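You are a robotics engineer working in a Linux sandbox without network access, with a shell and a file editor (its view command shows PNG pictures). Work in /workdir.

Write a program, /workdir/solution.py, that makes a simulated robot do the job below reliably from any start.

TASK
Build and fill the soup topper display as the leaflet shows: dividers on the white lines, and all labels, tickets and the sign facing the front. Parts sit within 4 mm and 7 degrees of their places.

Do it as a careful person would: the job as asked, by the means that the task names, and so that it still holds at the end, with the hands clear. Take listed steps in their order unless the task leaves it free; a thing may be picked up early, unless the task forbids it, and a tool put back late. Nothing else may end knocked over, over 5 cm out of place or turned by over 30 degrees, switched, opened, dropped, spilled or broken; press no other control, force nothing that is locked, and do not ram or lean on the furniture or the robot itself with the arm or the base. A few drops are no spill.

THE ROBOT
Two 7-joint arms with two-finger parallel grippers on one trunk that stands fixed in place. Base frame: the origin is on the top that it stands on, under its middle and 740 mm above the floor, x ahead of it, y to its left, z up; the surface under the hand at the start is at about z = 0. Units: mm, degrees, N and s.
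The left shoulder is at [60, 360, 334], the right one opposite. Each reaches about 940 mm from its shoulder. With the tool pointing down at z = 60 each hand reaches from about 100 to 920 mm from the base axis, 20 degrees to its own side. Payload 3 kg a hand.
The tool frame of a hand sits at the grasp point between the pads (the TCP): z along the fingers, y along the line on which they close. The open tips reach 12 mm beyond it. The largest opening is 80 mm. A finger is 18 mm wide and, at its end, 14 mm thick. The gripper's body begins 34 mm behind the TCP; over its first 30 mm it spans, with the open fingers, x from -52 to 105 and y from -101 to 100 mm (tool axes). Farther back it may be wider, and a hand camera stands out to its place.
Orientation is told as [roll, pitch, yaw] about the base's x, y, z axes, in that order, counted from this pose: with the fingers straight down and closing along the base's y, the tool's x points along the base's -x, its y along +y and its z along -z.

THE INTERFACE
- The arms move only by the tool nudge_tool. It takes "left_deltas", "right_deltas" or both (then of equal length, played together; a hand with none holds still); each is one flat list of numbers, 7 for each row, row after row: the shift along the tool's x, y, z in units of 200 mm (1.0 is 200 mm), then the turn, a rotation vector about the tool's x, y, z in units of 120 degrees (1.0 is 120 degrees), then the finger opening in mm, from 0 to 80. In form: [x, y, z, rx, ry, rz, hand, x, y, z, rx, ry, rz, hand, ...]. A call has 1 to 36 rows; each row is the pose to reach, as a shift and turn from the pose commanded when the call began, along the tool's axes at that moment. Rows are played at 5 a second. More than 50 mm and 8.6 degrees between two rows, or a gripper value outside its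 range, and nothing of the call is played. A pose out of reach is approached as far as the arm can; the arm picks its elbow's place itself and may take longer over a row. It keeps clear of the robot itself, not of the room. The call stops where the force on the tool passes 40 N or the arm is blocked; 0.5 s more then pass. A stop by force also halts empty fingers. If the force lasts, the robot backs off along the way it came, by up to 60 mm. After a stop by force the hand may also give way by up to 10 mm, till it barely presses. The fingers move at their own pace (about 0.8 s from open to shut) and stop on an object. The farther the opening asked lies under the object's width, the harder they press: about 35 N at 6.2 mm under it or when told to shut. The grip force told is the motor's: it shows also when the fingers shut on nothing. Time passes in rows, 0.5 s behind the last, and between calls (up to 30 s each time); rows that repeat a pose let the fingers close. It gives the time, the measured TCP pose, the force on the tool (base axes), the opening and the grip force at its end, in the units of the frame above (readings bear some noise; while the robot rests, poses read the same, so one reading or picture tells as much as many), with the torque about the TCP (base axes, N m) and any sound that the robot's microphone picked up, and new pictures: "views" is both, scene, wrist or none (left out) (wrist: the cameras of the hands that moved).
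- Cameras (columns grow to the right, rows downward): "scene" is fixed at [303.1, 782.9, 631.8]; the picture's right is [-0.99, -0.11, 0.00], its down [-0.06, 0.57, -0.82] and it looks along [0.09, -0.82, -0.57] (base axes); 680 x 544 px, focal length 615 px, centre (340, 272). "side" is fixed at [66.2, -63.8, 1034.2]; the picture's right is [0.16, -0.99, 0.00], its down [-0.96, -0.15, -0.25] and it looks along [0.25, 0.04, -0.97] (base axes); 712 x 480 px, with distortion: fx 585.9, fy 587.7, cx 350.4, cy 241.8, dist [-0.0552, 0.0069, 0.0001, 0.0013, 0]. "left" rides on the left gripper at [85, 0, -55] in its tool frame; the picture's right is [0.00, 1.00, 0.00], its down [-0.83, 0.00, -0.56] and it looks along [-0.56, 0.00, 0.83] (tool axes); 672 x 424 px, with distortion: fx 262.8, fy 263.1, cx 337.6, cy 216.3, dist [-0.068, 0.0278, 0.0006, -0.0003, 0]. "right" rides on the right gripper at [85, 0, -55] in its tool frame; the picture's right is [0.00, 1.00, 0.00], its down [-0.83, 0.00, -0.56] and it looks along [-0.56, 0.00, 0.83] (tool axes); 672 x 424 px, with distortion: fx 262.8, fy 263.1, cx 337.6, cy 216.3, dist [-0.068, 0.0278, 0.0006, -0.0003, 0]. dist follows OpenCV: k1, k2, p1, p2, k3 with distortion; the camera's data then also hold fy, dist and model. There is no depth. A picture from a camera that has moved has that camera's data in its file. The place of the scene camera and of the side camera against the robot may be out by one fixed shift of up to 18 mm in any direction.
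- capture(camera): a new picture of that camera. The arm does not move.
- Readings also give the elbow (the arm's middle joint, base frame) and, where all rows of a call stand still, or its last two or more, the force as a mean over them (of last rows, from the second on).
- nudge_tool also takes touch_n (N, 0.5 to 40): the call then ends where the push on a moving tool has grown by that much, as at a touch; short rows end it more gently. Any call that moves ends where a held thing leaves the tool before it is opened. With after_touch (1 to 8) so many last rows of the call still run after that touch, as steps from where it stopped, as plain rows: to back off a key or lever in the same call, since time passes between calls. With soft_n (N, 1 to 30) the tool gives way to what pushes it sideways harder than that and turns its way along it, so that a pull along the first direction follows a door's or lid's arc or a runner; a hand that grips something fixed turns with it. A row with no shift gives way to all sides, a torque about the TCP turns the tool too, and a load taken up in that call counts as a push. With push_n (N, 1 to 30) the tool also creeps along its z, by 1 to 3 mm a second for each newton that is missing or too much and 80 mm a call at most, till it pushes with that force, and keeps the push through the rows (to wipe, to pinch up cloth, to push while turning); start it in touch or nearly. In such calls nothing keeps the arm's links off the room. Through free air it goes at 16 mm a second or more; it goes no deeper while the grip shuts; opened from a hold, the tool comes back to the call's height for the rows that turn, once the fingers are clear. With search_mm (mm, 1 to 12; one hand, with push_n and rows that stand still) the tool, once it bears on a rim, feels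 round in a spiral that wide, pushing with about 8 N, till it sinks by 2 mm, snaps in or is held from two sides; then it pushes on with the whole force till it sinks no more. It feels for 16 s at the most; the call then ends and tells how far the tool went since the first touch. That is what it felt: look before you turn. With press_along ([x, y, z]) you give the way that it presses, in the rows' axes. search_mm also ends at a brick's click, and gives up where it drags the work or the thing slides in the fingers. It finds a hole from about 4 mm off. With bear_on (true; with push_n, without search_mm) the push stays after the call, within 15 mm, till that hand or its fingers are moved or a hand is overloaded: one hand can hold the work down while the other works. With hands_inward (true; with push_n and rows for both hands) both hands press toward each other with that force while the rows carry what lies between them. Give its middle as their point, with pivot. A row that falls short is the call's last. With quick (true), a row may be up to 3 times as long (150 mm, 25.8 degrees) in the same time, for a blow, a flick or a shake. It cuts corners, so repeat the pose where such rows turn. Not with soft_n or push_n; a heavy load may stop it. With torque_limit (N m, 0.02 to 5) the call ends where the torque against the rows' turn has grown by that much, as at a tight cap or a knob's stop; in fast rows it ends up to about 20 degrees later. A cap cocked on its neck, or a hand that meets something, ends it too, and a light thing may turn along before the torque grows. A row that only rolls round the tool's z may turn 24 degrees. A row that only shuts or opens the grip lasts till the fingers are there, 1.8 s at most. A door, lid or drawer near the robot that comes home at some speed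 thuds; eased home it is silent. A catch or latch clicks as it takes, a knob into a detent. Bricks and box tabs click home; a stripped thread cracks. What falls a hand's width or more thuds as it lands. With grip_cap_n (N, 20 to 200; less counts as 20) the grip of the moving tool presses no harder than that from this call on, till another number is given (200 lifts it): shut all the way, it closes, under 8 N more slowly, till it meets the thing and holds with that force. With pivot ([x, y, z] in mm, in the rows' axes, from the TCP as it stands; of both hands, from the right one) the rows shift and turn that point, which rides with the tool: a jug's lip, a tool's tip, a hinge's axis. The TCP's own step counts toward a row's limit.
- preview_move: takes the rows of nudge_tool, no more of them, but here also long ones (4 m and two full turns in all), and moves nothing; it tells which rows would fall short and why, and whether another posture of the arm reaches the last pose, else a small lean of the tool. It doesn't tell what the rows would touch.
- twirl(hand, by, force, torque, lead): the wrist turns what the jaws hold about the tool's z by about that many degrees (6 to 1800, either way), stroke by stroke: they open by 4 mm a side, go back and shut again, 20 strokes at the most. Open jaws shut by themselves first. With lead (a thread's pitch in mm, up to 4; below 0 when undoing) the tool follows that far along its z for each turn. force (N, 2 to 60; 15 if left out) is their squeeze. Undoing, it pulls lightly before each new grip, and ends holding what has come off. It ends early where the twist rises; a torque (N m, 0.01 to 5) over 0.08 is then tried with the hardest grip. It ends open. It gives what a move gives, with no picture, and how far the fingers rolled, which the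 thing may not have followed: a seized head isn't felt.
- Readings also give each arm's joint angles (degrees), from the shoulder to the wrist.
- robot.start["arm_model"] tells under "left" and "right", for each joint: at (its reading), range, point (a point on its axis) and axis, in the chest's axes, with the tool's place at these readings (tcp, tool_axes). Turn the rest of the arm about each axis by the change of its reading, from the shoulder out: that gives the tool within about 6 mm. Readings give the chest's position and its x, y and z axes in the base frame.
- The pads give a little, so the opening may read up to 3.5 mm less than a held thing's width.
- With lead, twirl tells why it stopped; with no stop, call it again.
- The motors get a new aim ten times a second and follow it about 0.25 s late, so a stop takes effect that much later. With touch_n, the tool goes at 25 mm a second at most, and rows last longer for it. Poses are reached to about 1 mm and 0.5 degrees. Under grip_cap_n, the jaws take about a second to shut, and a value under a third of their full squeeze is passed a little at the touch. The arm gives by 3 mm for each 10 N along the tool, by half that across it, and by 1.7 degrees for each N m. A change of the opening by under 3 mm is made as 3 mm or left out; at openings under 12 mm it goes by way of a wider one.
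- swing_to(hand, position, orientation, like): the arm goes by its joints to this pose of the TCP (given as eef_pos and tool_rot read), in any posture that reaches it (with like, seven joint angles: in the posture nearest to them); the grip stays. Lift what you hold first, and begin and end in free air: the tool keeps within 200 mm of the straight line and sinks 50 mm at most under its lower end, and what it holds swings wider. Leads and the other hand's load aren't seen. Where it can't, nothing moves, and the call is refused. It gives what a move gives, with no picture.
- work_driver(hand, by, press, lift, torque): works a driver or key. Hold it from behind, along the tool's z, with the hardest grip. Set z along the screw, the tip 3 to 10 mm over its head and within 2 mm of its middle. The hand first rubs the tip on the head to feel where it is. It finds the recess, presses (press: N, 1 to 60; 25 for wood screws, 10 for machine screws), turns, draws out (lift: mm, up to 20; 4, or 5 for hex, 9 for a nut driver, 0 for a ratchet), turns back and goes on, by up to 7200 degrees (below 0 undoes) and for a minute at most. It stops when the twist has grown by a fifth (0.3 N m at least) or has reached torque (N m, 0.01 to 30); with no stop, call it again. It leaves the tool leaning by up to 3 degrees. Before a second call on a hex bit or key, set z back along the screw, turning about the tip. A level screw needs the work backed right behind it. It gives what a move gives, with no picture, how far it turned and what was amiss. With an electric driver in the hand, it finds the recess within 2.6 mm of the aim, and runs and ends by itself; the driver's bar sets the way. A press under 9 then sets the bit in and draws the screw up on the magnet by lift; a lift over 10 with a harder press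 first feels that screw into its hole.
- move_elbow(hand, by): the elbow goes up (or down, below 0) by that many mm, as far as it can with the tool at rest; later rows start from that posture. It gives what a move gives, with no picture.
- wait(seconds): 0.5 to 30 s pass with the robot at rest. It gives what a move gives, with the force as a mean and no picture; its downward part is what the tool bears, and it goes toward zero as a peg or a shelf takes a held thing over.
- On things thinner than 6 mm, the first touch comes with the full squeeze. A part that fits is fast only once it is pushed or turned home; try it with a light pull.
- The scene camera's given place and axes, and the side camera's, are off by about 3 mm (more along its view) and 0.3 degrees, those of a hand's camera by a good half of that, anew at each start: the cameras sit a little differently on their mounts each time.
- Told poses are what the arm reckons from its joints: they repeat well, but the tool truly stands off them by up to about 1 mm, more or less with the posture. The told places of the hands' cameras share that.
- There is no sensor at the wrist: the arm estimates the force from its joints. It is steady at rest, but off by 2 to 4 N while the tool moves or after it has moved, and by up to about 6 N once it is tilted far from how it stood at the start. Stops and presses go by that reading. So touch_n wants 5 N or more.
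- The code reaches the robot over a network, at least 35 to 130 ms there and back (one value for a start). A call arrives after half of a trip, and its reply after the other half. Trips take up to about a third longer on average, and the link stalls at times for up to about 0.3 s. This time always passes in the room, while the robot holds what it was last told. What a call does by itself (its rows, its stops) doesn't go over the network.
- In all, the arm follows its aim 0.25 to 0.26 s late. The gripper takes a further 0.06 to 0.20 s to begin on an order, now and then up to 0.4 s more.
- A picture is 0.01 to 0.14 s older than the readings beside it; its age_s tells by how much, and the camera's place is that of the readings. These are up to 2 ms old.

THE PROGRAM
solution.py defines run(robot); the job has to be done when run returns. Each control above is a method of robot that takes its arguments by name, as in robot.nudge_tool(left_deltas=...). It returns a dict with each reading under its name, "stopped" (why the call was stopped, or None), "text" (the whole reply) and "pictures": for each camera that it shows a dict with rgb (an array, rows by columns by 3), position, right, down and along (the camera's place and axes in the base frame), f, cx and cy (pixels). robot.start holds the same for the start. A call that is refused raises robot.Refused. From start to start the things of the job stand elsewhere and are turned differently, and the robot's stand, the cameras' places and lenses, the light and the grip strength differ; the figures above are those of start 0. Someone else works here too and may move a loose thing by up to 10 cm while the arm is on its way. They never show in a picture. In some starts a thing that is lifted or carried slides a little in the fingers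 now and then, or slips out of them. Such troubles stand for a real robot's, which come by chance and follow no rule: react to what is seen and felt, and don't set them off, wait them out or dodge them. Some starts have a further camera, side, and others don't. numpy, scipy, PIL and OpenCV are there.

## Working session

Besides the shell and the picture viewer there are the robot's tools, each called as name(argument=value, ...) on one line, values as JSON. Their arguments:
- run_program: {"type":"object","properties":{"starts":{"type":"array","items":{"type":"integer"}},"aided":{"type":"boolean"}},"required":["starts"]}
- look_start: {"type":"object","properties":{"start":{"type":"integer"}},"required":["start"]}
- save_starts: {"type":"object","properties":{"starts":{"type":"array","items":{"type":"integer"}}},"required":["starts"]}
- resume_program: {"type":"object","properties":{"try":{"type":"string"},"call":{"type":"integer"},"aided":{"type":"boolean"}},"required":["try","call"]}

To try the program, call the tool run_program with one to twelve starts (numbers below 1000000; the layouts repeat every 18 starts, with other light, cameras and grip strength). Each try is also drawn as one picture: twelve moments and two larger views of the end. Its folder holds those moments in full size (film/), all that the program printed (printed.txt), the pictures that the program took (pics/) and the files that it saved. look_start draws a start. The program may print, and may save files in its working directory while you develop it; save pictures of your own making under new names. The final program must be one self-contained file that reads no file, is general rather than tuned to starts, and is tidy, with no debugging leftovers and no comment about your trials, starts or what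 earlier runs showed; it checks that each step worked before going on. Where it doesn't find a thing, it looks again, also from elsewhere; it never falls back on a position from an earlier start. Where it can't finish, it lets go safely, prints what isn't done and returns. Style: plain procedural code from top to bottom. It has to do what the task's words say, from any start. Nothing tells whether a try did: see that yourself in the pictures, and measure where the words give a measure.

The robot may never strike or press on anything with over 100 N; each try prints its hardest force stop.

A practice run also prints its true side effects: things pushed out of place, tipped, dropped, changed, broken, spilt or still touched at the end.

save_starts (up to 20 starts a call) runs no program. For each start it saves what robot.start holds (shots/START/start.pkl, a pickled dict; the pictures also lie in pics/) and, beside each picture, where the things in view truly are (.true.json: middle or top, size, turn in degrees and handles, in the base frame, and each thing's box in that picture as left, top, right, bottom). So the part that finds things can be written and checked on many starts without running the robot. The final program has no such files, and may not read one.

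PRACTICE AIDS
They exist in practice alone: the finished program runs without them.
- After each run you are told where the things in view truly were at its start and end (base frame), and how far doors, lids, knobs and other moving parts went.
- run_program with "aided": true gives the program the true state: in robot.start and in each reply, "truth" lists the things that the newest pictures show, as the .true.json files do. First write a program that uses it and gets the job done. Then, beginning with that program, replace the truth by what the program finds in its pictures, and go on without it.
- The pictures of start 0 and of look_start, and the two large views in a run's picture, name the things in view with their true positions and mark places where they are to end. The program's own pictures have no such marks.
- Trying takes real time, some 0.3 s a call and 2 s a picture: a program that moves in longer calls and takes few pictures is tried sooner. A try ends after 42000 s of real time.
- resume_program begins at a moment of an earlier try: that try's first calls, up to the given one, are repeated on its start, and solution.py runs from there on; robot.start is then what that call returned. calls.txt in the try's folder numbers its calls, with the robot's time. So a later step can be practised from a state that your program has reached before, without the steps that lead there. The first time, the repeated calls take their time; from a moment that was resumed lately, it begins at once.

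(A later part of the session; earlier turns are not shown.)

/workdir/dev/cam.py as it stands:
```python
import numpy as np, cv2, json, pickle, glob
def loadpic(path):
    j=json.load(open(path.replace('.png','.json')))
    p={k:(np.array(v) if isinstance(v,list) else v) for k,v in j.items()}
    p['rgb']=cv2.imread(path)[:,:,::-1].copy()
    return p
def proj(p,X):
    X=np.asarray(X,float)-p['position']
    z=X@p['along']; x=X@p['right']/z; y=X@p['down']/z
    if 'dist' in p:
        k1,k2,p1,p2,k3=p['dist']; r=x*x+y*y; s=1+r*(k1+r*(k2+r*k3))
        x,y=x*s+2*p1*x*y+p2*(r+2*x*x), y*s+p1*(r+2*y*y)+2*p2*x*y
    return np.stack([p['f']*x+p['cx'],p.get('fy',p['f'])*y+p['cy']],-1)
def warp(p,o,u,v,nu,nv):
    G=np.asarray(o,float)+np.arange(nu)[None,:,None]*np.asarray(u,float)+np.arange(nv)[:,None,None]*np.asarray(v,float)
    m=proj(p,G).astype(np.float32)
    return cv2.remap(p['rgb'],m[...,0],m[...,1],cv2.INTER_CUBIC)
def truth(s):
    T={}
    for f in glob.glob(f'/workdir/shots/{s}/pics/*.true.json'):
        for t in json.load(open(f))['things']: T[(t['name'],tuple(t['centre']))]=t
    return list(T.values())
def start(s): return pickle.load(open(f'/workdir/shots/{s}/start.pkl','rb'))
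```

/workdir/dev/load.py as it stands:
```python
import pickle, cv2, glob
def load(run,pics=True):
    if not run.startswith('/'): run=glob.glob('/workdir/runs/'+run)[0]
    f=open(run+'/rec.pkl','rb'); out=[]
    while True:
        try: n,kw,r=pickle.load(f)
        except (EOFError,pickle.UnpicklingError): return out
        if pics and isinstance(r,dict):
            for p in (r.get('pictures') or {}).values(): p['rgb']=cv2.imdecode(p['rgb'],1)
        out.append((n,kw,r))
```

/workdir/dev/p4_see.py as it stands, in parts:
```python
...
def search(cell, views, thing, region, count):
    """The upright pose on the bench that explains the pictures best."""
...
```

```bash
cd /workdir && ls; cat dev/lg.sh dev/ev.sh dev/exp_drop.py; cat dev/t57.py; ls runs 2>/dev/null | tail -5
```

```text
dev
pics
runs
shots
solution.py
start0
view
#!/bin/bash
grep -v "stop: stopped in row.*changed by as much\|move ended\|pads " /workdir/runs/$1/log.txt | sed 's/-0\.0\b/0/g; s/\.0\b//g; s/, /,/g; s/  */ /g' | cut -c1-${2:-200}
#!/bin/bash
# events of a run
/workdir/dev/lg.sh $1 400 | grep "SLIP\|PASS\|SWUNG\|Not done\|SLID\|refound\|SETBACK\|STAND\|not there\|aside\|put away\|AGAIN\|stop:.*\(limit\|block\|left the\)\|DRAG\|dragged\|searched\|Error\|REFUSED" | grep -v "left the fingers" | sed 's/stop: stopped in row/stop/; s/(the readings.*//; s/ the force on the tool passed its limit//' | uniq -f1 | cut -c1-${2:-130}
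# experiment: lets go of things in mid-air on purpose, to practise the recovery
P_DROP=0.3; SEED=2
_grasp=grasp; _new_cell=new_cell; _st={}
def grasp(cell,hand,thing,grip,pose):
    ok=_grasp(cell,hand,thing,grip,pose)
    g=_st['rng']; _st['fuse']=g.uniform(15,420) if ok and not hasattr(thing,'dropped') and g.random()<P_DROP else np.inf
    return ok
class _Dropper:
    def __init__(s,r,cell): s._r=r; s._c=cell
    def __getattr__(s,n): return getattr(s._r,n)
    def nudge_tool(s,**kw):
        h='left' if 'left_deltas' in kw else 'right'; t=held_by(s._c,h)
        if t is not None and len(kw)==1 and _st['fuse']<np.inf:
            rows=np.reshape(kw[h+'_deltas'],(-1,7)).copy(); d=np.cumsum(np.linalg.norm(np.diff(np.r_[np.zeros((1,3)),rows[:,:3]*200],axis=0),axis=1))
            if d[-1]>_st['fuse']:
                k=int(np.argmax(d>_st['fuse'])); rows[k:,6]=min(80,t.grip.width+14); rows=rows[:k+3]; kw={h+'_deltas':rows.ravel().tolist()}; t.dropped=1; _st['fuse']=np.inf
            else: _st['fuse']-=d[-1]
        return s._r.nudge_tool(**kw)
def new_cell(robot):
    cell=_new_cell(robot); cell.robot=_Dropper(robot,cell); _st['fuse']=np.inf
    _st['rng']=np.random.default_rng([SEED,int(robot.start['pictures']['left']['rgb'].sum())]); return cell
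from lost import *
import off,collections
A=sys.argv[1:]; tags=[a for a in A if ':' in a]; kinds=[a for a in A if a.isalpha() and a not in('v','d')]; half=[int(a) for a in A if a.isdigit()]
for a in A:
    if '=' in a: k,x=a.split('='); off.P[k]=eval(x)
S=collections.defaultdict(lambda:[0,0]); ims=[]; T=0; bad=[]
for tag,cell,V,t,reg,tr in cases(lambda o:(not tags or o['tag'] in tags) and (not kinds or o['name'].split()[-1] in kinds) and (not half or o['n']%2==half[0])):
    off.VERB='v' in A; t0=time.time(); p=find_anyhow(cell,V,t,reg); T+=time.time()-t0; off.VERB=False; kind=t.name.split()[-1]; ok=False
    if p is not None:
        e=apply(p,t.kind.middle)-tr['centre']; tilt=np.degrees(np.arccos(np.clip(p[2,2],-1,1))); dt=abs(tilt-tr['tilt'])
        if kind=='divider': dt=min(dt,abs(180-tilt-tr['tilt']))
        ok=np.linalg.norm(e)<4.5 and dt<8 and (tr['tilt']>10 or kind=='divider' or abs(wrap(yaw(p)-tr['yaw']-90))<20)
    S[kind][0]+=ok; S[kind][1]+=1
    if not ok: bad.append('%s %s %s'%(tag,t.name[:9],'none' if p is None else '%s %d/%d y%d'%(np.int32(np.round(e)),tilt,tr['tilt'],wrap(yaw(p)-tr['yaw']-90))))
    if 'd' in A and (tags or not ok):
        t.pose=p if p is not None else frame((0,0,-900)); r=max(t.kind.size)*.6; z=2 if r>40 else 3
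        for w in (V+V)[:4]:
            im=crop(draw(cell,w,[t],z),w,tr['centre']+grid((-r,r),(-r,r),(-r*.7,r*.7)),z,20)
            if not im.size: im=np.zeros((9,9,3),np.uint8)
            s=min(1,200/im.shape[0],260/im.shape[1]); ims.append(cv2.resize(im,None,fx=s,fy=s,interpolation=cv2.INTER_AREA))
print(A,' '.join('%s %d/%d'%(k,*x) for k,x in sorted(S.items())),'%ds'%T); print('; '.join(bad))
if ims: sheet('a',ims[:24],4)
023_start31
024_start36
024_start38
024_start39
024_start43
```

```bash
cd /workdir && cat dev/off.py dev/lost.py dev/par.sh dev/ed.py dev/t56.py
```

```text
import sys,time; sys.path.insert(0,'/workdir/dev')
import glob as _g
for _f in sorted(_g.glob('/workdir/dev/p[0-9]_*.py')): exec(compile(open(_f).read(),_f,'exec'))
from load import load
from cam import truth
def mkcell(start):
    cell=SimpleNamespace(readings=start,grey={},correction={h:np.eye(4) for h in SIDE},mount={},opening={'left':80,'right':80},shoulder={'left':np.array([60,360,334.]),'right':np.array([60,-360,334.])})
    for h in SIDE: cell.mount[h]=np.linalg.inv(tool_now(cell,h))@told_camera(start['pictures'][h])
    cell.base,cell.block,cell.leaflet=new_thing('base',BASE),new_thing('block',BLOCK),new_thing('leaflet',LEAFLET)
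    cell.things=[cell.base,cell.block,cell.leaflet,new_thing('mast',MAST,np.eye(4))]+[new_thing('foot',ARM_FOOT,frame((60,y,0))) for y in (360,-360)]
    return cell
def views_of(cell,R):
    V=[]
    for n,kw,r in R:
        if n=='capture': V.append(make_view(cell,kw['camera'],r['pictures'][kw['camera']])); V[-1].truth=r.get('truth')
        elif isinstance(r,dict) and 'left_eef_pos' in r: cell.readings=r
    return V
def yaw(p): return float(np.degrees(np.arctan2(p[1,0],p[0,0])))
def draw(cell,v,things=None,z=2,allc=False):
    im=cv2.resize(np.clip((v.rgb*v.gain)[...,::-1]*125,0,255).astype(np.uint8),None,fx=z,fy=z,interpolation=cv2.INTER_CUBIC)
    for t in things or others(cell):
        P=t.kind.cloud if t.kind.colour is None else outline(cell,v,t,t.pose)[:,:3]
        for a in project(v,apply(t.pose,P)):
            if abs(a).max()<2000: cv2.circle(im,tuple(np.int32(((a+.5)*z-.5)*16)),12,(255,255,0),-1,cv2.LINE_AA,4)
    return im[::-1,::-1]
def log(*a):
    if VERB: print(*[np.round(x,1).tolist() if isinstance(x,(np.ndarray,float)) else x for x in a])
VERB=False
_src=open('/workdir/dev/rec.py').read(); exec(_src[_src.index('def vec'):_src.index('def _snap')])
KINDS={'base':BASE,'block':BLOCK,'leaflet':LEAFLET,'mast':MAST,'arm foot':ARM_FOOT,'divider':DIVIDER,'sign':SIGN,**PRODUCTS,**{c+' ticket':k for c,k in TICKETS.items()}}
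def snaps(run,which=None):
    """yields (call number, function, cell, view, thing) as they stood when the function was called"""
    R=load(run); n=0; start=R[0][2]; rd=start; pic={}; tr=None; shots={}
    for name,kw,r in R[1:]:
        if name.startswith('snap:'):
            if which and name[5:]!=which: continue
            cell=new_cell(SimpleNamespace(start=start,truth=tr)); cell.readings=rd
            cell.correction,cell.grey,cell.bench_middle=kw['correction'],kw['grey'],kw['bench']
            cell.things=[new_thing(t[0],KINDS[t[0]],t[1]) for t in kw['things']]
            for th,t in zip(cell.things,kw['things']):
                th.on=None if t[2] is None else cell.things[t[2]]; th.place,th.hand,th.in_tool,th.grip=t[3:7]; th.grip=Record(**th.grip) if isinstance(th.grip,dict) else th.grip
                for q,v in t[7].items(): setattr(th,q,v)
            cell.base,cell.block,cell.leaflet=cell.things[:3]; cell.args=kw['args']
            cell.views=[]
            for m,camera in kw.get('views',[]):
                cell.readings=shots[m][1]; cell.views.append(make_view(cell,*list(shots[m][0].items())[0])); cell.views[-1].camera=camera
            cell.readings=rd
            yield n,name[5:],cell,make_view(cell,kw['hand'],pic[kw['hand']]),cell.things[kw['thing']]
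        elif isinstance(r,dict):
            n+=1; tr=r.get('truth') or tr
            if name=='capture': pic.update(r['pictures']); shots[n]=(r['pictures'],rd)
            elif 'left_eef_pos' in r: rd=r
def crop(im,view,pts,z=2,m=40):
    H,W=im.shape[:2]; p=(project(view,pts)+.5)*z; p=np.c_[W-p[:,0],H-p[:,1]]
    a=np.clip(np.int32(p.min(0)-m),0,None); b=np.int32(p.max(0)+m); return im[a[1]:b[1],a[0]:b[0]]
def sheet(name,ims,cols):
    H=max(i.shape[0] for i in ims);W=max(i.shape[1] for i in ims)
    o=np.zeros(((len(ims)+cols-1)//cols*H,cols*W,3),np.uint8)
    for k,i in enumerate(ims): o[k//cols*H:k//cols*H+i.shape[0],k%cols*W:k%cols*W+i.shape[1]]=i
    cv2.imwrite('/workdir/view/'+name+'.png',o)
# data set of searches for lost things: python3 lost.py -> lost/*.pkl ; cases()
from off import *
import pickle,glob,os
os.makedirs('/workdir/dev/lost',exist_ok=True)
def collect():
    for f in sorted(glob.glob('/workdir/runs/*/rec.pkl')):
        run=f.split('/')[-2]; dst='/workdir/dev/lost/'+run+'.pkl'
        if os.path.exists(dst) or run<'014': continue
        out=[]
        try:
            for n,_,cell,v,t in snaps(run,'find_anyhow'):
                w=t.name.split(); T=[x for x in cell.robot.truth or [] if w[0] in x['name'] and w[-1] in x['name']]
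                known=[apply(o.pose,o.kind.middle) for o in others(cell,t) if o.name==t.name]
                T=[x for x in T if all(np.linalg.norm(k-x['centre'])>12 for k in known)]
                reg=cell.args[0][0]; T=[x for x in T if reg[0][0]<x['centre'][0]<reg[0][1] and reg[1][0]<x['centre'][1]<reg[1][1]]
                if not T: continue
                mid=np.mean(reg,1); tr=min(T,key=lambda x:np.linalg.norm(x['centre'][:2]-mid))
                if any(o['name']==t.name and np.linalg.norm(np.subtract(o['truth']['centre'],tr['centre']))<3 and np.linalg.norm(np.mean(o['region'],1)-mid)<50 for o in out): continue
                ix=lambda a:None if a is None else [o is a for o in cell.things].index(True)
                out.append(dict(run=run,n=n,name=t.name,truth=tr,region=reg,k=ix(t),bench=cell.bench_middle,things=[(o.name,o.pose,ix(o.on),o.place,o.last_pose) for o in cell.things],
                    views=[{**{k:x for k,x in vars(w).items() if k!='fingers'},'rgb':cv2.imencode('.png',w.rgb)[1]} for w in cell.views]))
        except Exception as e: print(run,repr(e)[:80])
        pickle.dump(out,open(dst,'wb'))
        if out: print(run,len(out),end='; ')
def cases(pick=lambda o:True):
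    for f in sorted(glob.glob('/workdir/dev/lost/*.pkl')):
      for o in pickle.load(open(f,'rb')):
        o['tag']='%s:%d'%(o['run'].replace('_start','_'),o['n'])
        if not pick(o): continue
        cell=Record(things=[new_thing(t[0],KINDS[t[0]],t[1]) for t in o['things']],robot=Record(truth=[o['truth']]),bench_middle=o['bench']); cell.base,cell.block,cell.leaflet=cell.things[:3]
        for th,t in zip(cell.things,o['things']): th.on,th.place,th.last_pose=None if t[2] is None else cell.things[t[2]],t[3],t[4]
        V=[Record(**v) for v in o['views']]
        for v in V: v.fingers=finger_solids(v.opening); v.rgb=cv2.imdecode(v.rgb,-1); v.evidence={}
        yield o['tag'],cell,V,cell.things[o['k']],o['region'],o['truth']
if __name__=='__main__': collect()
#!/bin/bash
# par.sh script "args1" "args2" ... : two at a time
s=$1; shift; printf '%s\n' "$@" | OMP_NUM_THREADS=1 N=0 xargs -P2 -I{} sh -c "python3 $s {}"
import glob,re
def _p(f):
    g=glob.glob('/workdir/dev/'+f+'_*.py'); return g[0] if g else '/workdir/dev/'+f
def sub(f,a,b,n=1):
    f=_p(f); s=open(f).read(); assert s.count(a)>=1,(f,a); assert n==0 or s.count(a)==n,(f,a,s.count(a)); open(f,'w').write(s.replace(a,b))
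def func(f,name,new):
    f=_p(f); s=open(f).read(); a=s.index('def '+name+'(')
    body=s[a:]; k=re.search(r'\n\n\n(?=\S)',body); end=a+k.start() if k else len(s.rstrip('\n'))
    open(f,'w').write(s[:a]+new.strip('\n')+s[end:])
from off import *
import off
run=sys.argv[1]; want=[int(a) for a in sys.argv[2:] if a.isdigit()]; ims=[]
for n,f,cell,v,t in snaps(run,'find_anyhow'):
    if n in want:
        off.VERB='v' in sys.argv
        t0=time.time(); p=find_anyhow(cell,cell.views,t,*cell.args[0]); off.VERB=False
        print(n,t.name,p is not None and err(cell,t,p),'%.1fs'%(time.time()-t0))
        c=np.array(min([x for x in cell.robot.truth if t.name.split()[0] in x['name'] and t.name.split()[-1] in x['name']],key=lambda x:np.linalg.norm(x['centre']-t.last_pose[:3,3]))['centre'])
        t.pose=p if p is not None else frame((0,0,-900)); r=max(t.kind.size)*.55; z=2 if r>40 else 3
        for w in cell.views: 
            im=crop(draw(cell,w,[t],z),w,c+grid((-r,r),(-r,r),(-r*.8,r*.8)),z,20); s=min(1,330/im.shape[0],330/im.shape[1]); ims.append(cv2.resize(im,None,fx=s,fy=s,interpolation=cv2.INTER_AREA))
sheet('a',ims,4)
```

```bash
cd /workdir/dev && python3 lost.py; echo; ./ev.sh 024_start39 150 | head -40; ./ev.sh 024_start38 150 | tail -42
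```

```text
[80] held divider 1 ERR [0.9,0.2,15.9] -0.1 tilt 0.1/0 SLID [1,16,0]
[82] held divider 2 ERR [1.2,0.4,16.3] -0.1 tilt 0.1/0 SLID [1,16,0]
[127] SLIDE right [276.5,224.7,25,0,0,-6.7] [362.2,225.6,25,0,0,-18.7]
[149] aside: crouton carton [243.2,-11.1,0]
[259] SLIDE right [361.9,229.7,25,0,0,-18.1] [277.6,227.9,25,0,0,-6.2]
[298] aside: crouton carton [179.8,-62.9,0]
[356] SLIP crouton carton [439.6,1.8,123.1] 66.1
[403] refound crouton carton [503.4,-159.6,21.5] up [1,0,0] None ERR [-0.6,-0.6,1.5] 124.7 tilt 90.4/90
[403] STAND UP crouton carton
[409] SETBACK the crouton carton is not where it was
[498] SETBACK the crouton carton is not to be seen
[499] SWUNG right [41,-17,-27,163,-2,21,-33] [0,-4,0,128,0,55,0]
[566] refound crouton carton [627.2,-22.2,73.2] up [0.6,0.5,-0.6] None ERR [123.2,136.8,53.2] 109.8 tilt 127.3/90
[566] STAND UP crouton carton
[576] DRAG crouton carton right [620.4,-22.2,138.8,0,35,180] [620.4,2.8,138.8,0,35,180]
[579] dragged [620.2,2.4,134.9,0,35,180] [-0.4,-0.7,-0.3]
[647] SETBACK the crouton carton is not to be seen
[725] SWUNG right [-2,-29,1,137,19,79,64] [2,-4,-2,128,0,56,0]
[801] SETBACK the crouton carton is not to be seen
[836] REFUSED swing_to it found no way there; nothing moved
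[891] SETBACK the crouton carton is not to be seen
[892] SWUNG right [-10,-30,8,137,22,81,61] [-6,-4,5,128,0,56,-1]
[984] SETBACK the crouton carton is not to be seen
[1020] REFUSED swing_to it found no way there; nothing moved
[1074] SETBACK the crouton carton is not to be seen
[1075] SWUNG right [-3,-29,2,137,20,79,63] [1,-4,-2,128,0,56,-1]
[1143] SETBACK the crouton carton is not to be seen
[1220] SWUNG right [-2,-29,1,137,20,79,64] [2,-4,-2,128,0,56,0]
[1257] REFUSED swing_to it found no way there; nothing moved
[1311] SETBACK the crouton carton is not to be seen
[1346] REFUSED swing_to it found no way there; nothing moved
[1400] SETBACK the crouton carton is not to be seen
[1401] SWUNG right [-4,-29,3,137,20,79,63] [0,-4,0,128,0,56,0]
[1468] SETBACK the crouton carton is not to be seen
[1559] SWUNG right [-4,-29,3,137,20,80,63] [0,-4,0,128,0,56,0]
[1624] SETBACK the crouton carton is not to be seen
[1702] SWUNG right [-1,-29,1,137,19,79,63] [2,-4,-3,128,0,56,0]
[1777] SETBACK the crouton carton is not to be seen
[1852] SWUNG right [-2,-29,1,137,19,79,64] [1,-4,-2,128,0,56,0]
[1942] SETBACK the crouton carton is not to be seen
[1032] put away green ticket [530,484.2,16] 127.9
[1032] put away green ticket [580,384.2,16] 128.4
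[1032] put away green ticket [594.1,378.4,16] 154.2
[1032] put away green ticket [490.9,375.1,16] 169.1
[1032] put away green ticket [519.1,375.1,16] 169.1
[1032] put away green ticket [485,389.2,16] 174.7
[1032] put away green ticket [505,369.2,16] 178.6
[1032] put away green ticket [490.9,403.4,16] 180.3
[1032] put away green ticket [525,389.2,16] 183.3
[1032] put away green ticket [505,409.2,16] 186
[1032] SETBACK the green ticket cannot be set down
[1033] SWUNG left [0,2,18,118,0,60,18] [0,2,18,118,0,60,18]
[1033] put away green ticket [605,419.2,16] 79.4
[1033] put away green ticket [619.1,425.1,16] 85
[1033] put away green ticket [590.9,425.1,16] 85
[1033] put away green ticket [585,439.2,16] 90.6
[1033] put away green ticket [625,439.2,16] 91.6
[1033] put away green ticket [590.9,453.4,16] 96.2
[1033] put away green ticket [530,444.2,16] 100.6
[1033] put away green ticket [580,344.2,16] 105.9
[1033] put away green ticket [515.9,450.1,16] 106.3
[1033] put away green ticket [544.1,450.1,16] 106.3
[1033] put away green ticket [605,459.2,16] 107.1
[1033] put away green ticket [565.9,350.1,16] 111.5
[1033] put away green ticket [594.1,350.1,16] 111.5
[1033] put away green ticket [510,464.2,16] 111.9
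[1033] put away green ticket [550,464.2,16] 111.9
[1033] put away green ticket [560,364.2,16] 117.1
[1033] put away green ticket [515.9,478.4,16] 117.5
[1033] put away green ticket [565.9,378.4,16] 122.7
[1033] put away green ticket [600,364.2,16] 126.4
[1033] put away green ticket [530,484.2,16] 127.9
[1033] put away green ticket [580,384.2,16] 128.4
[1033] put away green ticket [594.1,378.4,16] 154.2
[1033] put away green ticket [490.9,375.1,16] 169.1
[1033] put away green ticket [519.1,375.1,16] 169.1
[1033] put away green ticket [485,389.2,16] 174.7
[1033] put away green ticket [505,369.2,16] 178.6
[1033] put away green ticket [490.9,403.4,16] 180.3
[1033] put away green ticket [525,389.2,16] 183.3
[1033] put away green ticket [505,409.2,16] 186
[1033] SETBACK the green ticket cannot be set down
```

```bash
cd /workdir/dev && ./ev.sh 024_start38 150 | grep -v "put away" | head -60; ./lg.sh 024_start38 200 | grep -n "cannot be set down" | head -1
```

```text
[26] SLIP divider [363.8,162.4,45.3] 17.9
[43] refound divider [362.5,204.2,11.1] up [0,-0.9,0.3] None ERR [0.5,0.2,2.1] -2.7 tilt 70.4/70
[43] STAND UP divider
[49] DRAG divider left [362.5,204.2,27.9,0,0,0] [385,165.2,27.9,0,0,0]
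[52] dragged [384.3,164.9,15.3,0.1,0.1,0.1] [0.5,-0.8,-0.3]
[78] refound divider [366.9,197.8,9.8] up [0,-1,0.3] None ERR [-0.1,0.8,2.8] -1.5 tilt 72.5/74
[87] STAND UP divider
[89] DRAG divider left [366.9,197.8,26.6,0,0,0] [398.7,165.9,26.6,0,0,0]
[92] stop 5 (left hand): at 40 N 
[92] dragged [380.3,183.2,20.9,0.1,0.2,-0.1] [0.3,0.7,0.7]
[118] refound divider [367,198.1,9.9] up [0,-0.9,0.3] None ERR [1,1.1,2.9] -0.3 tilt 71.3/73
[126] STAND UP divider
[128] DRAG divider left [367,198.1,26.8,0,0,0] [398.8,166.2,26.8,0,0,0]
[131] stop 8 (left hand): at 40 N 
[131] dragged [392.2,172.6,16.4,-0.2,0.1,0] [1.6,0.6,-0.4]
[157] refound divider [368,195.9,5.4] up [0,-1,0] None ERR [0,0.9,3.4] -0.3 tilt 90.9/90
[165] STAND UP divider
[168] DRAG divider left [368,195.9,17,0,0,-210] [399.8,164.1,17,0,0,-210]
[171] dragged [399.8,163.6,16.3,0,0,-209.9] [-1.3,2.1,9.1]
[201] refound divider [398,165.8,5] up [0,-1,0] None ERR [0,0.8,3] 0.5 tilt 91.7/90
[218] STAND UP divider
[233] stop 6 (right hand): the held thing left the tool; the commanded pose is now the measured one
[233] SLIP divider [420.6,107.7,83.9] 0
[250] refound divider [414.5,157.1,4.5] up [0,-1,0] None ERR [-0.5,0.1,2.5] -0.2 tilt 91.1/90
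[250] STAND UP divider
[265] PASS divider right [427.6,-11.8,218.3,32.4,5.7,-8.3] [371.7,11.7,222.7,-57.1,0.5,0.3]
[330] aside: crouton carton [368.7,-136.5,0]
[414] SLIDE right [335.5,280.2,25,0,0,33.6] [355.5,265.2,25,0,0,33.6]
[441] SLIP yellow ticket [288,2.7,41.9] 17.5
[475] refound yellow ticket [264.6,58.3,10.1] up [0.9,-0.4,0.1] None ERR [-0.4,0.3,2.1] -98 tilt 87/92
[475] STAND UP yellow ticket
[481] SETBACK there is no clear way for the right hand
[486] SWUNG right [54,3,-6,116,10,68,-136] [6,9,0,121,0,49,6]
[486] STAND UP yellow ticket
[492] DRAG yellow ticket left [264.6,58.3,25.6,0,0,0] [252.1,80,25.6,0,0,0]
[495] dragged [251.9,79.8,19.4,-0.2,0,0.1] [0.5,-0.9,-0.2]
[524] refound yellow ticket [259.3,61.7,3.7] up [1,0,0] None ERR [0.3,0.7,1.7] -55.9 tilt 90.6/90
[532] STAND UP yellow ticket
[550] PASS yellow ticket right [400,-9.4,214.5,56.8,-24.2,14.8] [400.4,8.4,224.4,-51.3,35.6,25.1]
[607] refound yellow ticket [289.2,3,33.5] up [0,0,1] base ERR [0.2,1,1.5] -179.5 tilt 0.2/180
[613] STEP yellow ticket [-79,-6] 855.6 AGAIN
[825] SLIP green ticket [286.8,-15.5,70.1] 17.5
[864] refound green ticket [266.2,73.4,10.3] up [-0.9,-0.4,0] None ERR [0.2,0.4,1.3] -83.4 tilt 87.5/87
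[864] STAND UP green ticket
[870] DRAG green ticket left [266.2,73.4,23.3,0,0,0] [242.1,79.8,23.3,0,0,0]
[873] dragged [242.3,79.8,16.2,0,0,0] [0.2,0,-0.5]
[902] refound green ticket [266.2,73.5,10.9] up [-0.9,-0.4,0.1] None ERR [0.2,0.5,1.9] -81.9 tilt 86.8/88
[910] STAND UP green ticket
[937] held green ticket 1 ERR [1.5,0,0] -14.3 tilt 34.7/35 SLID [1,5,10]
[939] held green ticket 2 ERR [1.5,0,0.4] -14.3 tilt 34.7/35 SLID [1,5,10]
[942] PASS green ticket left [404.5,5.8,294.7,-57.2,11.9,-52.1] [391.5,-3.3,302.5,40.6,-42.6,-26.6]
[964] searched: [0.9,-0.7,9.9] [-1.6,-0.7,6.7]
[970] stop 10 (right hand): the held thing left the tool; the commanded pose is now the measured one
[970] SLIP green ticket [309.3,90,65.2] 0
[973] SWUNG right [86,3,-21,139,-49,34,105] [4,9,2,121,0,49,7]
[989] refound green ticket [274.1,118.2,10.4] up [0.9,0.5,0] None ERR [0.1,0.2,1.4] 91 tilt 89.6/90
[989] STAND UP green ticket
[995] SETBACK there is no clear way for the right hand
[995] STAND UP green ticket
[1001] SETBACK there is no clear way for the right hand
1025:[1024] SETBACK the green ticket cannot be set down
```

```bash
cd /workdir/dev && ./lg.sh 024_start38 170 | sed -n '900,1026p' | grep -v "put away" | cut -c1-170 | head -90
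```

```text
[933] preview: 12 left hand would fall short: row 7,8,11,12 (row 7: joint 7 at its end (1 is at the shoulder); short by 5 mm and 45 degrees; another posture of the arm re
[933] arm cannot follow right [425.6,-41.1,251.3] [89,17,-69,133,73,84,-110] -295.9
[933] arm cannot follow right [498.4,-198.9,401.6] [52,-28,-38,138,18,52,-41] -468.8
[933] arm cannot follow right [358.9,-25.6,251.3] [35,-94,26,174,-131,-33,119] -72.2
[937] held green ticket 1 ERR [1.5,0,0] -14.3 tilt 34.7/35 SLID [1,5,10]
[939] held green ticket 2 ERR [1.5,0,0.4] -14.3 tilt 34.7/35 SLID [1,5,10]
[942] PASS green ticket left [404.5,5.8,294.7,-57.2,11.9,-52.1] [391.5,-3.3,302.5,40.6,-42.6,-26.6]
[944] gripped 30.8 31.1 [-1,1.6,2]
[953] preview: 11 right hand would fall short: row 6,7,8,9,10,11 (row 6: the arm would meet the robot's body; short by 23 mm and 98 degrees; another posture of the arm re
[954] preview: 11 right hand would fall short: row 6,7,8,9,10,11 (row 6: the arm would meet the robot's body; short by 23 mm and 99 degrees; another posture of the arm re
[955] preview: 11 right hand would fall short: row 6,7,8,9,10,11 (row 6: the arm would meet the robot's body; short by 23 mm and 99 degrees; another posture of the arm re
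[958] block [342.6,283.3,0.3] 33.9 support 0.81 swell -0.19
[958] held green ticket 1 ERR [-2.2,-1.1,0.2] -13.4 tilt 0.2/0
[958] off aim [-1.1,-1.6,1.6,0,-0.1,-0.5]
[960] block [342.4,283.4,0.2] 33.8 support 0.83 swell -0.35
[960] held green ticket 1 ERR [-2.6,-1.2,-0.4] -14 tilt 0.2/0
[960] off aim [0.7,0.4,-0.1,0.4,-0.1,0.1]
[962] lowered: short 10.1 lateral [-0.7,0.2] [-0.7,-1.4,0.9] 30.8
[964] searched: [0.9,-0.7,9.9] [-1.6,-0.7,6.7]
[966] preview: 11 right hand would fall short: row 7,8,9,10,11 (row 7: the arm would meet the robot's body; short by 2 mm and 104 degrees; another posture of the arm reac
[967] preview: 11 right hand would fall short: row 7,8,9,10,11 (row 7: the arm would meet the robot's body; short by 2 mm and 104 degrees; another posture of the arm reac
[968] preview: 11 right hand would fall short: row 7,8,9,10,11 (row 7: the arm would meet the robot's body; short by 2 mm and 104 degrees; another posture of the arm reac
[968] arm cannot follow right [279.4,139.8,73.8] [100,19,-35,143,-47,7,95] -232.5
[968] arm cannot follow right [279.4,139.8,73.8] [100,19,-35,143,-47,7,95] -232.5
[970] stop: stopped in row 10 (right hand): the held thing left the tool; the commanded pose is now the measured one
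[970] SLIP green ticket [309.3,90,65.2] 0
[970] SETBACK the green ticket left the fingers
[973] SWUNG right [86,3,-21,139,-49,34,105] [4,9,2,121,0,49,7]
[977] unwound [26,-2,51,144,-16,35,90] [77,-1,0,144,-20,36,93] [62,-1,15,144,-19,36,92] room 30
[978] unwound [62,-1,15,144,-19,36,92] [77,-1,0,144,-19,36,93] [62,-1,15,144,-19,36,92] room 30
[982] unwound [71,-10,-23,156,12,26,-62] [51,-9,-2,155,20,27,-68] [51,-9,-2,156,20,27,-68] room 30
[989] base [367.9,8.7,-0.1] 0 support 0.86 swell -0.07
[989] might be [274.1,118.2,10.4] up [0.9,-0.4,0] support 1.00 match 0.98 2294 print 0.001 sunk 0 score 1.98 ERR [0.1,0.2,1.4] 91 tilt 90.4/90
[989] might be [274.1,118.2,10.4] up [-0.9,0.4,0] support 1.00 match 0.98 2294 print 0.198 sunk 0 score 1.19 ERR [0.1,0.2,1.4] -89 tilt 90.4/90
[989] might be [274.1,118.2,10.4] up [0.9,0.5,0] support 1.00 match 0.98 2294 print 0.001 sunk 0 score 1.98 ERR [0.1,0.2,1.4] 91 tilt 89.6/90
[989] might be [274.1,118.2,10.4] up [-0.9,-0.4,0] support 1.00 match 0.98 2294 print 0.194 sunk 0 score 1.20 ERR [0.1,0.2,1.4] -89 tilt 89.6/90
[989] might be [274.6,118.6,10.6] up [0.8,0.2,0.5] support 0.49 match 0.89 2186 print 0.007 sunk 3 score 1.34 ERR [0.6,0.6,1.6] 88.7 tilt 58.6/90
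[989] might be [274.7,118.7,10.7] up [-0.8,-0.2,0.5] support 0.49 match 0.89 2189 print 0.190 sunk 1 score 0.63 ERR [0.7,0.7,1.7] -91.8 tilt 58.8/90
[989] might be [274.6,118.6,10.7] up [0.8,-0.2,-0.5] support 0.49 match 0.89 2186 print 0.007 sunk 0 score 1.34 ERR [0.6,0.6,1.7] 88.4 tilt 121.4/90
[989] might be [274.6,118.6,10.6] up [-0.8,0.2,-0.5] support 0.49 match 0.89 2188 print 0.195 sunk 3 score 0.58 ERR [0.6,0.6,1.6] -91.4 tilt 121.4/90
[989] might be [273.8,118.5,9.4] up [0.5,0.5,-0.7] support 0.52 match 0.92 1928 print 0.017 sunk 13 score 0.52 ERR [-0.2,0.5,0.4] 117.8 tilt 136.9/90
[989] might be [273.8,118.5,9.4] up [-0.5,-0.5,-0.7] support 0.52 match 0.92 1928 print 0.176 sunk 13 score -0.10 ERR [-0.2,0.5,0.4] -62.2 tilt 136.9/90
[989] might be [273.8,118.5,9.4] up [0.5,-0.5,0.7] support 0.52 match 0.92 1928 print 0.019 sunk 13 score 0.57 ERR [-0.2,0.5,0.4] 117.8 tilt 43.1/90
[989] might be [273.8,118.5,9.4] up [-0.5,0.5,0.7] support 0.52 match 0.92 1928 print 0.176 sunk 11 score 0.06 ERR [-0.2,0.5,0.4] -62.2 tilt 43.1/90
[989] might be [276.5,115.5,4.5] up [0.1,0.8,-0.6] support 0.42 match 0.89 1513 print 0.155 sunk 20 score -0.73 ERR [2.5,-2.5,-4.5] -131.2 tilt 129.9/90
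[989] might be [276.7,116.1,4.7] up [0,-0.8,-0.6] support 0.43 match 0.89 1513 print 0.063 sunk 19 score -0.28 ERR [2.7,-1.9,-4.3] 49.6 tilt 130.4/90
[989] might be [276.3,115.4,4.5] up [0.1,-0.8,0.6] support 0.43 match 0.90 1516 print 0.153 sunk 19 score -0.61 ERR [2.3,-2.6,-4.5] -131.4 tilt 50/90
[989] might be [276.6,115.6,4.4] up [-0.1,0.8,0.6] support 0.44 match 0.89 1504 print 0.103 sunk 19 score -0.38 ERR [2.6,-2.4,-4.6] 49.1 tilt 50.2/90
[989] might be [236.3,112.8,50.4] up [0.1,0.4,0.9] support 0.09 match 0.38 2324 print 0.095 sunk 0 score -0.50 ERR [-37.7,-5.2,41.4] 145.2 tilt 25.4/90
[989] might be [236.7,112.9,50.2] up [-0.1,-0.4,0.9] support 0.09 match 0.38 2337 print 0.122 sunk 0 score -0.60 ERR [-37.3,-5.1,41.2] -34 tilt 25/90
[989] might be [236.7,112.9,50.2] up [0.1,-0.4,-0.9] support 0.09 match 0.38 2337 print 0.099 sunk 0 score -0.56 ERR [-37.3,-5.1,41.2] 146.1 tilt 154.9/90
[989] might be [236.7,112.9,50.2] up [-0.1,0.4,-0.9] support 0.09 match 0.38 2337 print 0.112 sunk 0 score -0.62 ERR [-37.3,-5.1,41.2] -34 tilt 155/90
[989] refound green ticket [274.1,118.2,10.4] up [0.9,0.5,0] None ERR [0.1,0.2,1.4] 91 tilt 89.6/90
[989] STAND UP green ticket
[989] try green ticket left [274,118.2,15.9,-0.4,0,-246.8] [274,118.2,165.9,-0.4,0,-246.8] width 40 cost 262.4 room 2.2
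[990] preview: 8 right hand would fall short: row 7,8 (row 7: joint 7 at its end (1 is at the shoulder); short by 33 mm and 107 degrees; another posture of the arm reache
[991] preview: 8 right hand would fall short: row 7,8 (row 7: joint 7 at its end (1 is at the shoulder); short by 33 mm and 107 degrees; another posture of the arm reache
[992] preview: 8 right hand would fall short: row 7,8 (row 7: joint 7 at its end (1 is at the shoulder); short by 34 mm and 109 degrees; another posture of the arm reache
[993] preview: 8 right hand would fall short: row 7,8 (row 7: joint 2,7 at its end (1 is at the shoulder); short by 17 mm and 83 degrees; another posture of the arm reach
[994] preview: 8 right hand would fall short: row 7,8 (row 7: joint 2,7 at its end (1 is at the shoulder); short by 17 mm and 83 degrees; another posture of the arm reach
[995] preview: 8 right hand would fall short: row 7,8 (row 7: joint 2,7 at its end (1 is at the shoulder); short by 18 mm and 89 degrees; another posture of the arm reach
[995] SETBACK there is no clear way for the right hand
[995] STAND UP green ticket
[995] try green ticket left [274,118.2,15.9,-0.4,0,-246.8] [274,118.2,165.9,-0.4,0,-246.8] width 40 cost 262.4 room 2.2
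[996] preview: 8 right hand would fall short: row 7,8 (row 7: joint 7 at its end (1 is at the shoulder); short by 33 mm and 107 degrees; another posture of the arm reache
[997] preview: 8 right hand would fall short: row 7,8 (row 7: joint 7 at its end (1 is at the shoulder); short by 33 mm and 107 degrees; another posture of the arm reache
[998] preview: 8 right hand would fall short: row 7,8 (row 7: joint 7 at its end (1 is at the shoulder); short by 34 mm and 109 degrees; another posture of the arm reache
[999] preview: 8 right hand would fall short: row 7,8 (row 7: joint 2,7 at its end (1 is at the shoulder); short by 17 mm and 83 degrees; another posture of the arm reach
[1000] preview: 8 right hand would fall short: row 7,8 (row 7: joint 2,7 at its end (1 is at the shoulder); short by 17 mm and 83 degrees; another posture of the arm reac
[1001] preview: 8 right hand would fall short: row 7,8 (row 7: joint 2,7 at its end (1 is at the shoulder); short by 18 mm and 89 degrees; another posture of the arm reac
[1001] SETBACK there is no clear way for the right hand
[1006] SWUNG right [48,12,-1,104,9,71,-136] [7,9,0,120,0,50,6]
[1006] STAND UP green ticket
[1006] try green ticket left [274,118.2,15.9,-0.4,0,-246.8] [274,118.2,165.9,-0.4,0,-246.8] width 40 cost 262.4 room 2.2
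[1009] unwound [10,-42,-46,129,-29,84,15] [-27,-28,-19,130,-9,76,-2] [-27,-28,-19,130,-9,76,-2] room 30
[1010] unwound [-27,-28,-19,130,-9,76,-2] [-49,-26,-1,131,0,75,-10] [-49,-26,-1,131,0,75,-10] room 30
[1011] preview: 19 left hand would fall short: row 5,6,7,9 (row 5: the arm would meet the robot's body; short by 24 mm and 58 degrees; another posture of the arm reaches 
[1011] arm cannot follow left [278.6,113,114.9] [81,-11,-41,169,-28,18,-178] 334.2
[1011] arm cannot follow left [278.6,113,89.9] [-92,3,136,168,-17,13,-186] 309.5
[1012] preview: 11 left hand would fall short: row 5,6,7,9 (row 5: the arm would meet the robot's body; short by 24 mm and 58 degrees; another posture of the arm reaches 
[1013] preview: 11 left hand would fall short: row 5,6,7,8,9,10,11 (row 5: joint 2,7 at its end (1 is at the shoulder); short by 30 mm and 54 degrees; another posture of 
[1014] preview: 11 left hand would fall short: row 5,6,7,8,9,10,11 (row 5: joint 2,7 at its end (1 is at the shoulder); short by 39 mm and 59 degrees; another posture of 
[1014] try green ticket left [274,118.2,15.9,0.4,0,-66.8] [274,118.2,165.9,0.4,0,-66.8] width 40 cost 297.4 room 2.2
[1014] arm cannot follow left [278.6,113,114.9] [-3,-13,61,167,33,22,-40] 295.9
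[1014] arm cannot follow left [278.6,113,89.9] [-16,-4,70,169,19,12,-31] 301.8
[1014] arm cannot follow left [278.6,113,89.9] [-20,-4,75,169,21,11,-32] 303
[1015] try green ticket left [274,118.2,18.2,0.4,20,-66.7] [274,118.2,168.2,0.4,20,-66.7] width 40 cost 308.4 room 1.8
[1019] green ticket [256.7,110,8] 114.2 support 0.90 match 0.97 3406 ERR [1.1,-0.1,-0.8] 91.2 tilt 89.5/90
[1023] gripped 39.3 31.1 [0.4,0.3,-0.6]
[1024] SETBACK the green ticket cannot be set down
```

```bash
cd /workdir/dev && cat > t58.py <<'E'
import sys,glob,re,collections,numpy as np
from load import load
C=collections.Counter(); ex=[]
for run in [f.split('/')[-2] for f in sorted(glob.glob('/workdir/runs/02[2-4]*/rec.pkl'))]:
    for name,kw,r in load(run)[1:]:
        if name=='preview_move' and isinstance(r,dict):
            rows=np.reshape(list(kw.values())[0],(-1,7)); rv=np.r_[np.zeros((1,3)),rows[:,3:6]*120]
            j=np.linalg.norm(np.diff(rv,axis=0),axis=1); w=np.flatnonzero(j>150)
            f='fall short' in r['text']; C[(len(w)>0,f)]+=1
            if len(w) and f:
                m=re.search(r'\(row (\d+)',r['text']); C['first bad - wrap',int(m.group(1))-1-w[0]]+=1
            if len(w) and not f and len(ex)<2: ex.append((np.int32(rv).tolist(),r['text'][:300]))
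print(C); print(ex)
E
python3 t58.py
```

```text
Counter({(False, False): 2002, (True, True): 1579, ('first bad - wrap', np.int64(0)): 1564, (False, True): 157, (True, False): 18, ('first bad - wrap', np.int64(3)): 5, ('first bad - wrap', np.int64(1)): 4, ('first bad - wrap', np.int64(2)): 2, ('first bad - wrap', np.int64(5)): 2, ('first bad - wrap', np.int64(-5)): 1, ('first bad - wrap', np.int64(4)): 1})
[([[0, 0, 0], [0, 0, 0], [0, 17, -14], [2, 33, -29], [11, 49, -43], [11, 49, -43], [11, 49, -43], [11, 49, -43], [11, 49, -43], [11, 49, -43], [25, 37, -101], [39, 12, -157], [-34, 22, 138], [-34, 22, 138], [-34, 22, 138], [-34, 22, 138], [-34, 22, 138]], 'every row is in reach'), ([[0, 0, 0], [0, 0, 0], [0, 0, 30], [0, 0, 60], [0, 0, 90], [0, 0, 120], [0, 0, 150], [0, 0, -179], [0, 0, -179], [0, 0, -179], [0, 0, -179], [0, 0, -179]], 'every row is in reach')]
```

```bash
cd /workdir/dev && ./lg.sh 024_start38 170 | grep "^\[102[3-5]\]" | awk 'NR<8 || NR%9==0' | cut -c1-150; cat dry.py; python3 -c "
from load import load
print(load('024_start38')[0][2]['arm_model']['right']['range'])"
```

```text
[1023] gripped 39.3 31.1 [0.4,0.3,-0.6]
[1024] put away green ticket [605,419.2,16] 92.8
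[1024] put away green ticket [590.9,425.1,16] 98.5
[1024] put away green ticket [619.1,425.1,16] 98.5
[1024] put away green ticket [585,439.2,16] 104.1
[1024] put away green ticket [625,439.2,16] 105.1
[1024] put away green ticket [590.9,453.4,16] 109.7
[1024] put away green ticket [515.9,450.1,16] 115.6
[1024] put away green ticket [535,389.2,16] 129.1
[1024] put away green ticket [590.9,353.4,16] 174.4
# planner dry run: perfect perception, no physics, rough IK
import off; from off import *
import cam
from scipy.spatial.transform import Rotation as Rot
def fk(m,q):
    T=np.eye(4); ax=[];pt=[]
    for a,p,d in zip(m['axis'],m['point'],np.subtract(q,m['at'])):
        a=np.array(a);p=np.array(p); ax.append(T[:3,:3]@a); pt.append(apply(T,p))
        M=np.eye(4); M[:3,:3]=Rot.from_rotvec(a*d,degrees=True).as_matrix(); M[:3,3]=p-M[:3,:3]@p; T=T@M
    E=np.eye(4); E[:3,:3]=np.array(m['tool_axes']).T; E[:3,3]=m['tcp']; return T@E,np.array(ax),np.array(pt)
def ik(m,q,goal):
    goal=frame((0,0,-334))@goal; lo,hi=np.array(m['range']).T; q=np.array(q,float)
    for it in range(25):
        T,ax,pt=fk(m,q); e=np.r_[goal[:3,3]-T[:3,3],200*Rot.from_matrix(goal[:3,:3]@T[:3,:3].T).as_rotvec()]
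        if np.linalg.norm(e)<.5 and it>2: return q,True
        J=np.c_[np.cross(ax,T[:3,3]-pt),200*ax].T; P=J.T@np.linalg.inv(J@J.T+30*np.eye(6))
        g=np.cross(ax,pt[3]-pt)[:,2]*(np.arange(7)<3)/1500-np.radians(np.maximum(0,q-hi+12)-np.maximum(0,lo+12-q))
        q=np.clip(q+np.degrees(np.clip(P@e+(np.eye(7)-P@J)@g*(it<3),-.3,.3)),lo,hi)
    return q,np.linalg.norm(e)<4
class Fake:
    class Refused(Exception): pass
    def __init__(s,k): s.start=cam.start(k); s.r=dict(s.start); s.truth=None; s.n=0; s.cell=None; s.w={'left':0,'right':0}
    def play(s,kw):
        h='left' if 'left_deltas' in kw else 'right'; T=tool_at([*s.r[h+'_eef_pos'],*s.r[h+'_tool_rot']]); q=s.r[h+'_joint angles']; bad=[]
        for k,row in enumerate(np.reshape(kw[h+'_deltas'],(-1,7))):
            L=np.eye(4); L[:3,3]=row[:3]*200; L[:3,:3]=Rot.from_rotvec(row[3:6]*120,degrees=True).as_matrix(); G=T@L
            q,ok=ik(s.start['arm_model'][h],q,G)
            if not ok: bad.append((k,np.int32(q).tolist()))
        return h,G,q,row[6],bad
    def preview_move(s,**kw):
        bad=s.play(kw)[4]; return {'text':'fall short %s'%bad[:1] if bad else 'ok'}
    def nudge_tool(s,**kw):
        h,G,q,w,bad=s.play(kw); s.n+=1
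        if bad: print('   (out of reach',h,np.int32(G[:3,3]),bad[0],')')
        if 'grip_cap_n' in kw: s.w[h]=s.width
        elif w>0: s.w[h]=0
        s.r={**s.r,h+'_eef_pos':G[:3,3],h+'_tool_rot':Rot.from_matrix((G@DOWN)[:3,:3]).as_euler('xyz',degrees=True),h+'_joint angles':q,h+'_grip_width':max(w,s.w[h]),'stopped':None,h+'_elbow':fk(s.start['arm_model'][h],q)[2][3]+(0,0,334)}
        return s.r
    def swing_to(s,hand,position,orientation,like):
        s.r={**s.r,hand+'_joint angles':np.array(like),hand+'_eef_pos':position,hand+'_tool_rot':orientation}; return s.r
def setup(cell,k):
    T=cam.truth(k); P=lambda t:frame((*t['centre'][:2],0),(0,0,t['yaw']+90)); get=lambda w:[t for t in T if w in t['name']]
    d=get('divider'); base=get('display base') or [{'centre':[{0:368}.get(k,0),8],'yaw':-90}]
    put(cell,cell.base,frame((*BASES[k],0))); cell.bench_middle=np.array(BASES[k],float)
    put(cell,cell.block,frame((*np.mean([t['centre'][:2] for t in d],0),0),(0,0,d[0]['yaw']+90))); put(cell,cell.leaflet,P(get('leaflet')[0]))
    for n in PRODUCTS:
        for th,t in zip([x for x in cell.things if x.name==n],get(n.split()[0])): put(cell,th,P(t))
    parts=[(new_thing('divider',DIVIDER),p) for p in RAILS]+[(new_thing('sign',SIGN),STAND)]
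    parts+=[(new_thing(c+' ticket',TICKETS[c]),p) for c,p in zip(('red','green','yellow'),HOLDERS)]
    for th,pl in parts: th.on,th.place=cell.block,pl; put(cell,th,cell.block.pose@pl); cell.things.append(th)
    for th in cell.things:
        if th.pose is None: print('   (no truth for',th.name,')'); put(cell,th,frame((BASES[k][0]+200,BASES[k][1]-450,0)))
    return True
import json,os
BASES={}
for k in range(18):
    b=[t for t in cam.truth(k) if 'display base' in t['name']]
    BASES[k]=b[0]['centre'][:2] if b else None
BASES.update({int(k):v for k,v in json.load(open('/workdir/dev/bases.json')).items()} if os.path.exists('/workdir/dev/bases.json') else {})
def blind(R,out):
    off.look=lambda c,h:Record(camera=np.eye(4))
    for n in ('locate','locate_load','has_given_way'): setattr(off,n,lambda *a,**kw:0)
    off.locate_carrier=lambda c,v,t:t.pose; off.outline=lambda *a:[]; off.check_around=lambda *a:True
    def pk(cell,plan,f=pick_up):
        g=seat_pose(plan.seat); out.append('%s%s%s/%d%s'%(plan.hand[0].upper(),plan.thing.name[:3],'>lift' if plan.seat.carrier is IN_THE_AIR else '' if plan.seat.carrier is cell.base else '>aside',round(plan.take.stations[2][4]),'e' if plan.grip.width==32 else '')); return f(cell,plan)
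    def gr(cell,hand,thing,grip,pose,f=grasp): R.width=grip.width; return f(cell,hand,thing,grip,pose)
    def la(cell,t,b,n,f=look_around):
        w=cell.working; v=f(cell,t,b,n); out.append('(%d views)'%len(v)) if len(v)<n else out.append('(sw)') if w!=cell.working else 0; return v
    def sw(cell,hand,grip,goal,f=slide_with): R.width=17; a=cell.block.pose.copy(); f(cell,hand,grip,goal); R.w[hand]=0; out.append('SLIDE%s%s/%d'%(hand[0],np.int32((cell.block.pose-a)[:2,3]).tolist(),gap(a,cell.block.pose)[1]))
    off.slide_with=sw; off.pick_up=pk; off.grasp=gr; off.look_around=la
    def rc(cell,*a,f=draw_up): sys.exc_info()[1] and out.append('SETBACK(%s)'%sys.exc_info()[1]); return f(cell,*a)
    if __name__=='__main__': off.draw_up=rc
    off.feel_to=lambda c,h,t,step,force=7,f=feel_to: 0 if step==1 else f(c,h,t,step,force)
if __name__=='__main__':
  off.VERB='v' in sys.argv
  for k in [int(a) for a in sys.argv[1:] if a!='v']:
    R=Fake(k); t0=time.time(); out=[]
    off.take_stock=lambda c:setup(c,k); blind(R,out)
    try: off.run(R)
    except Exception: import traceback; traceback.print_exc()
    print(k,' '.join(out),'%ds'%(time.time()-t0),flush=True)
[[-164.0, 164.0], [-99.0, 99.0], [-164.0, 164.0], [6.0, 174.0], [-164.0, 164.0], [-33.0, 179.0], [-209.0, 119.0]]
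```

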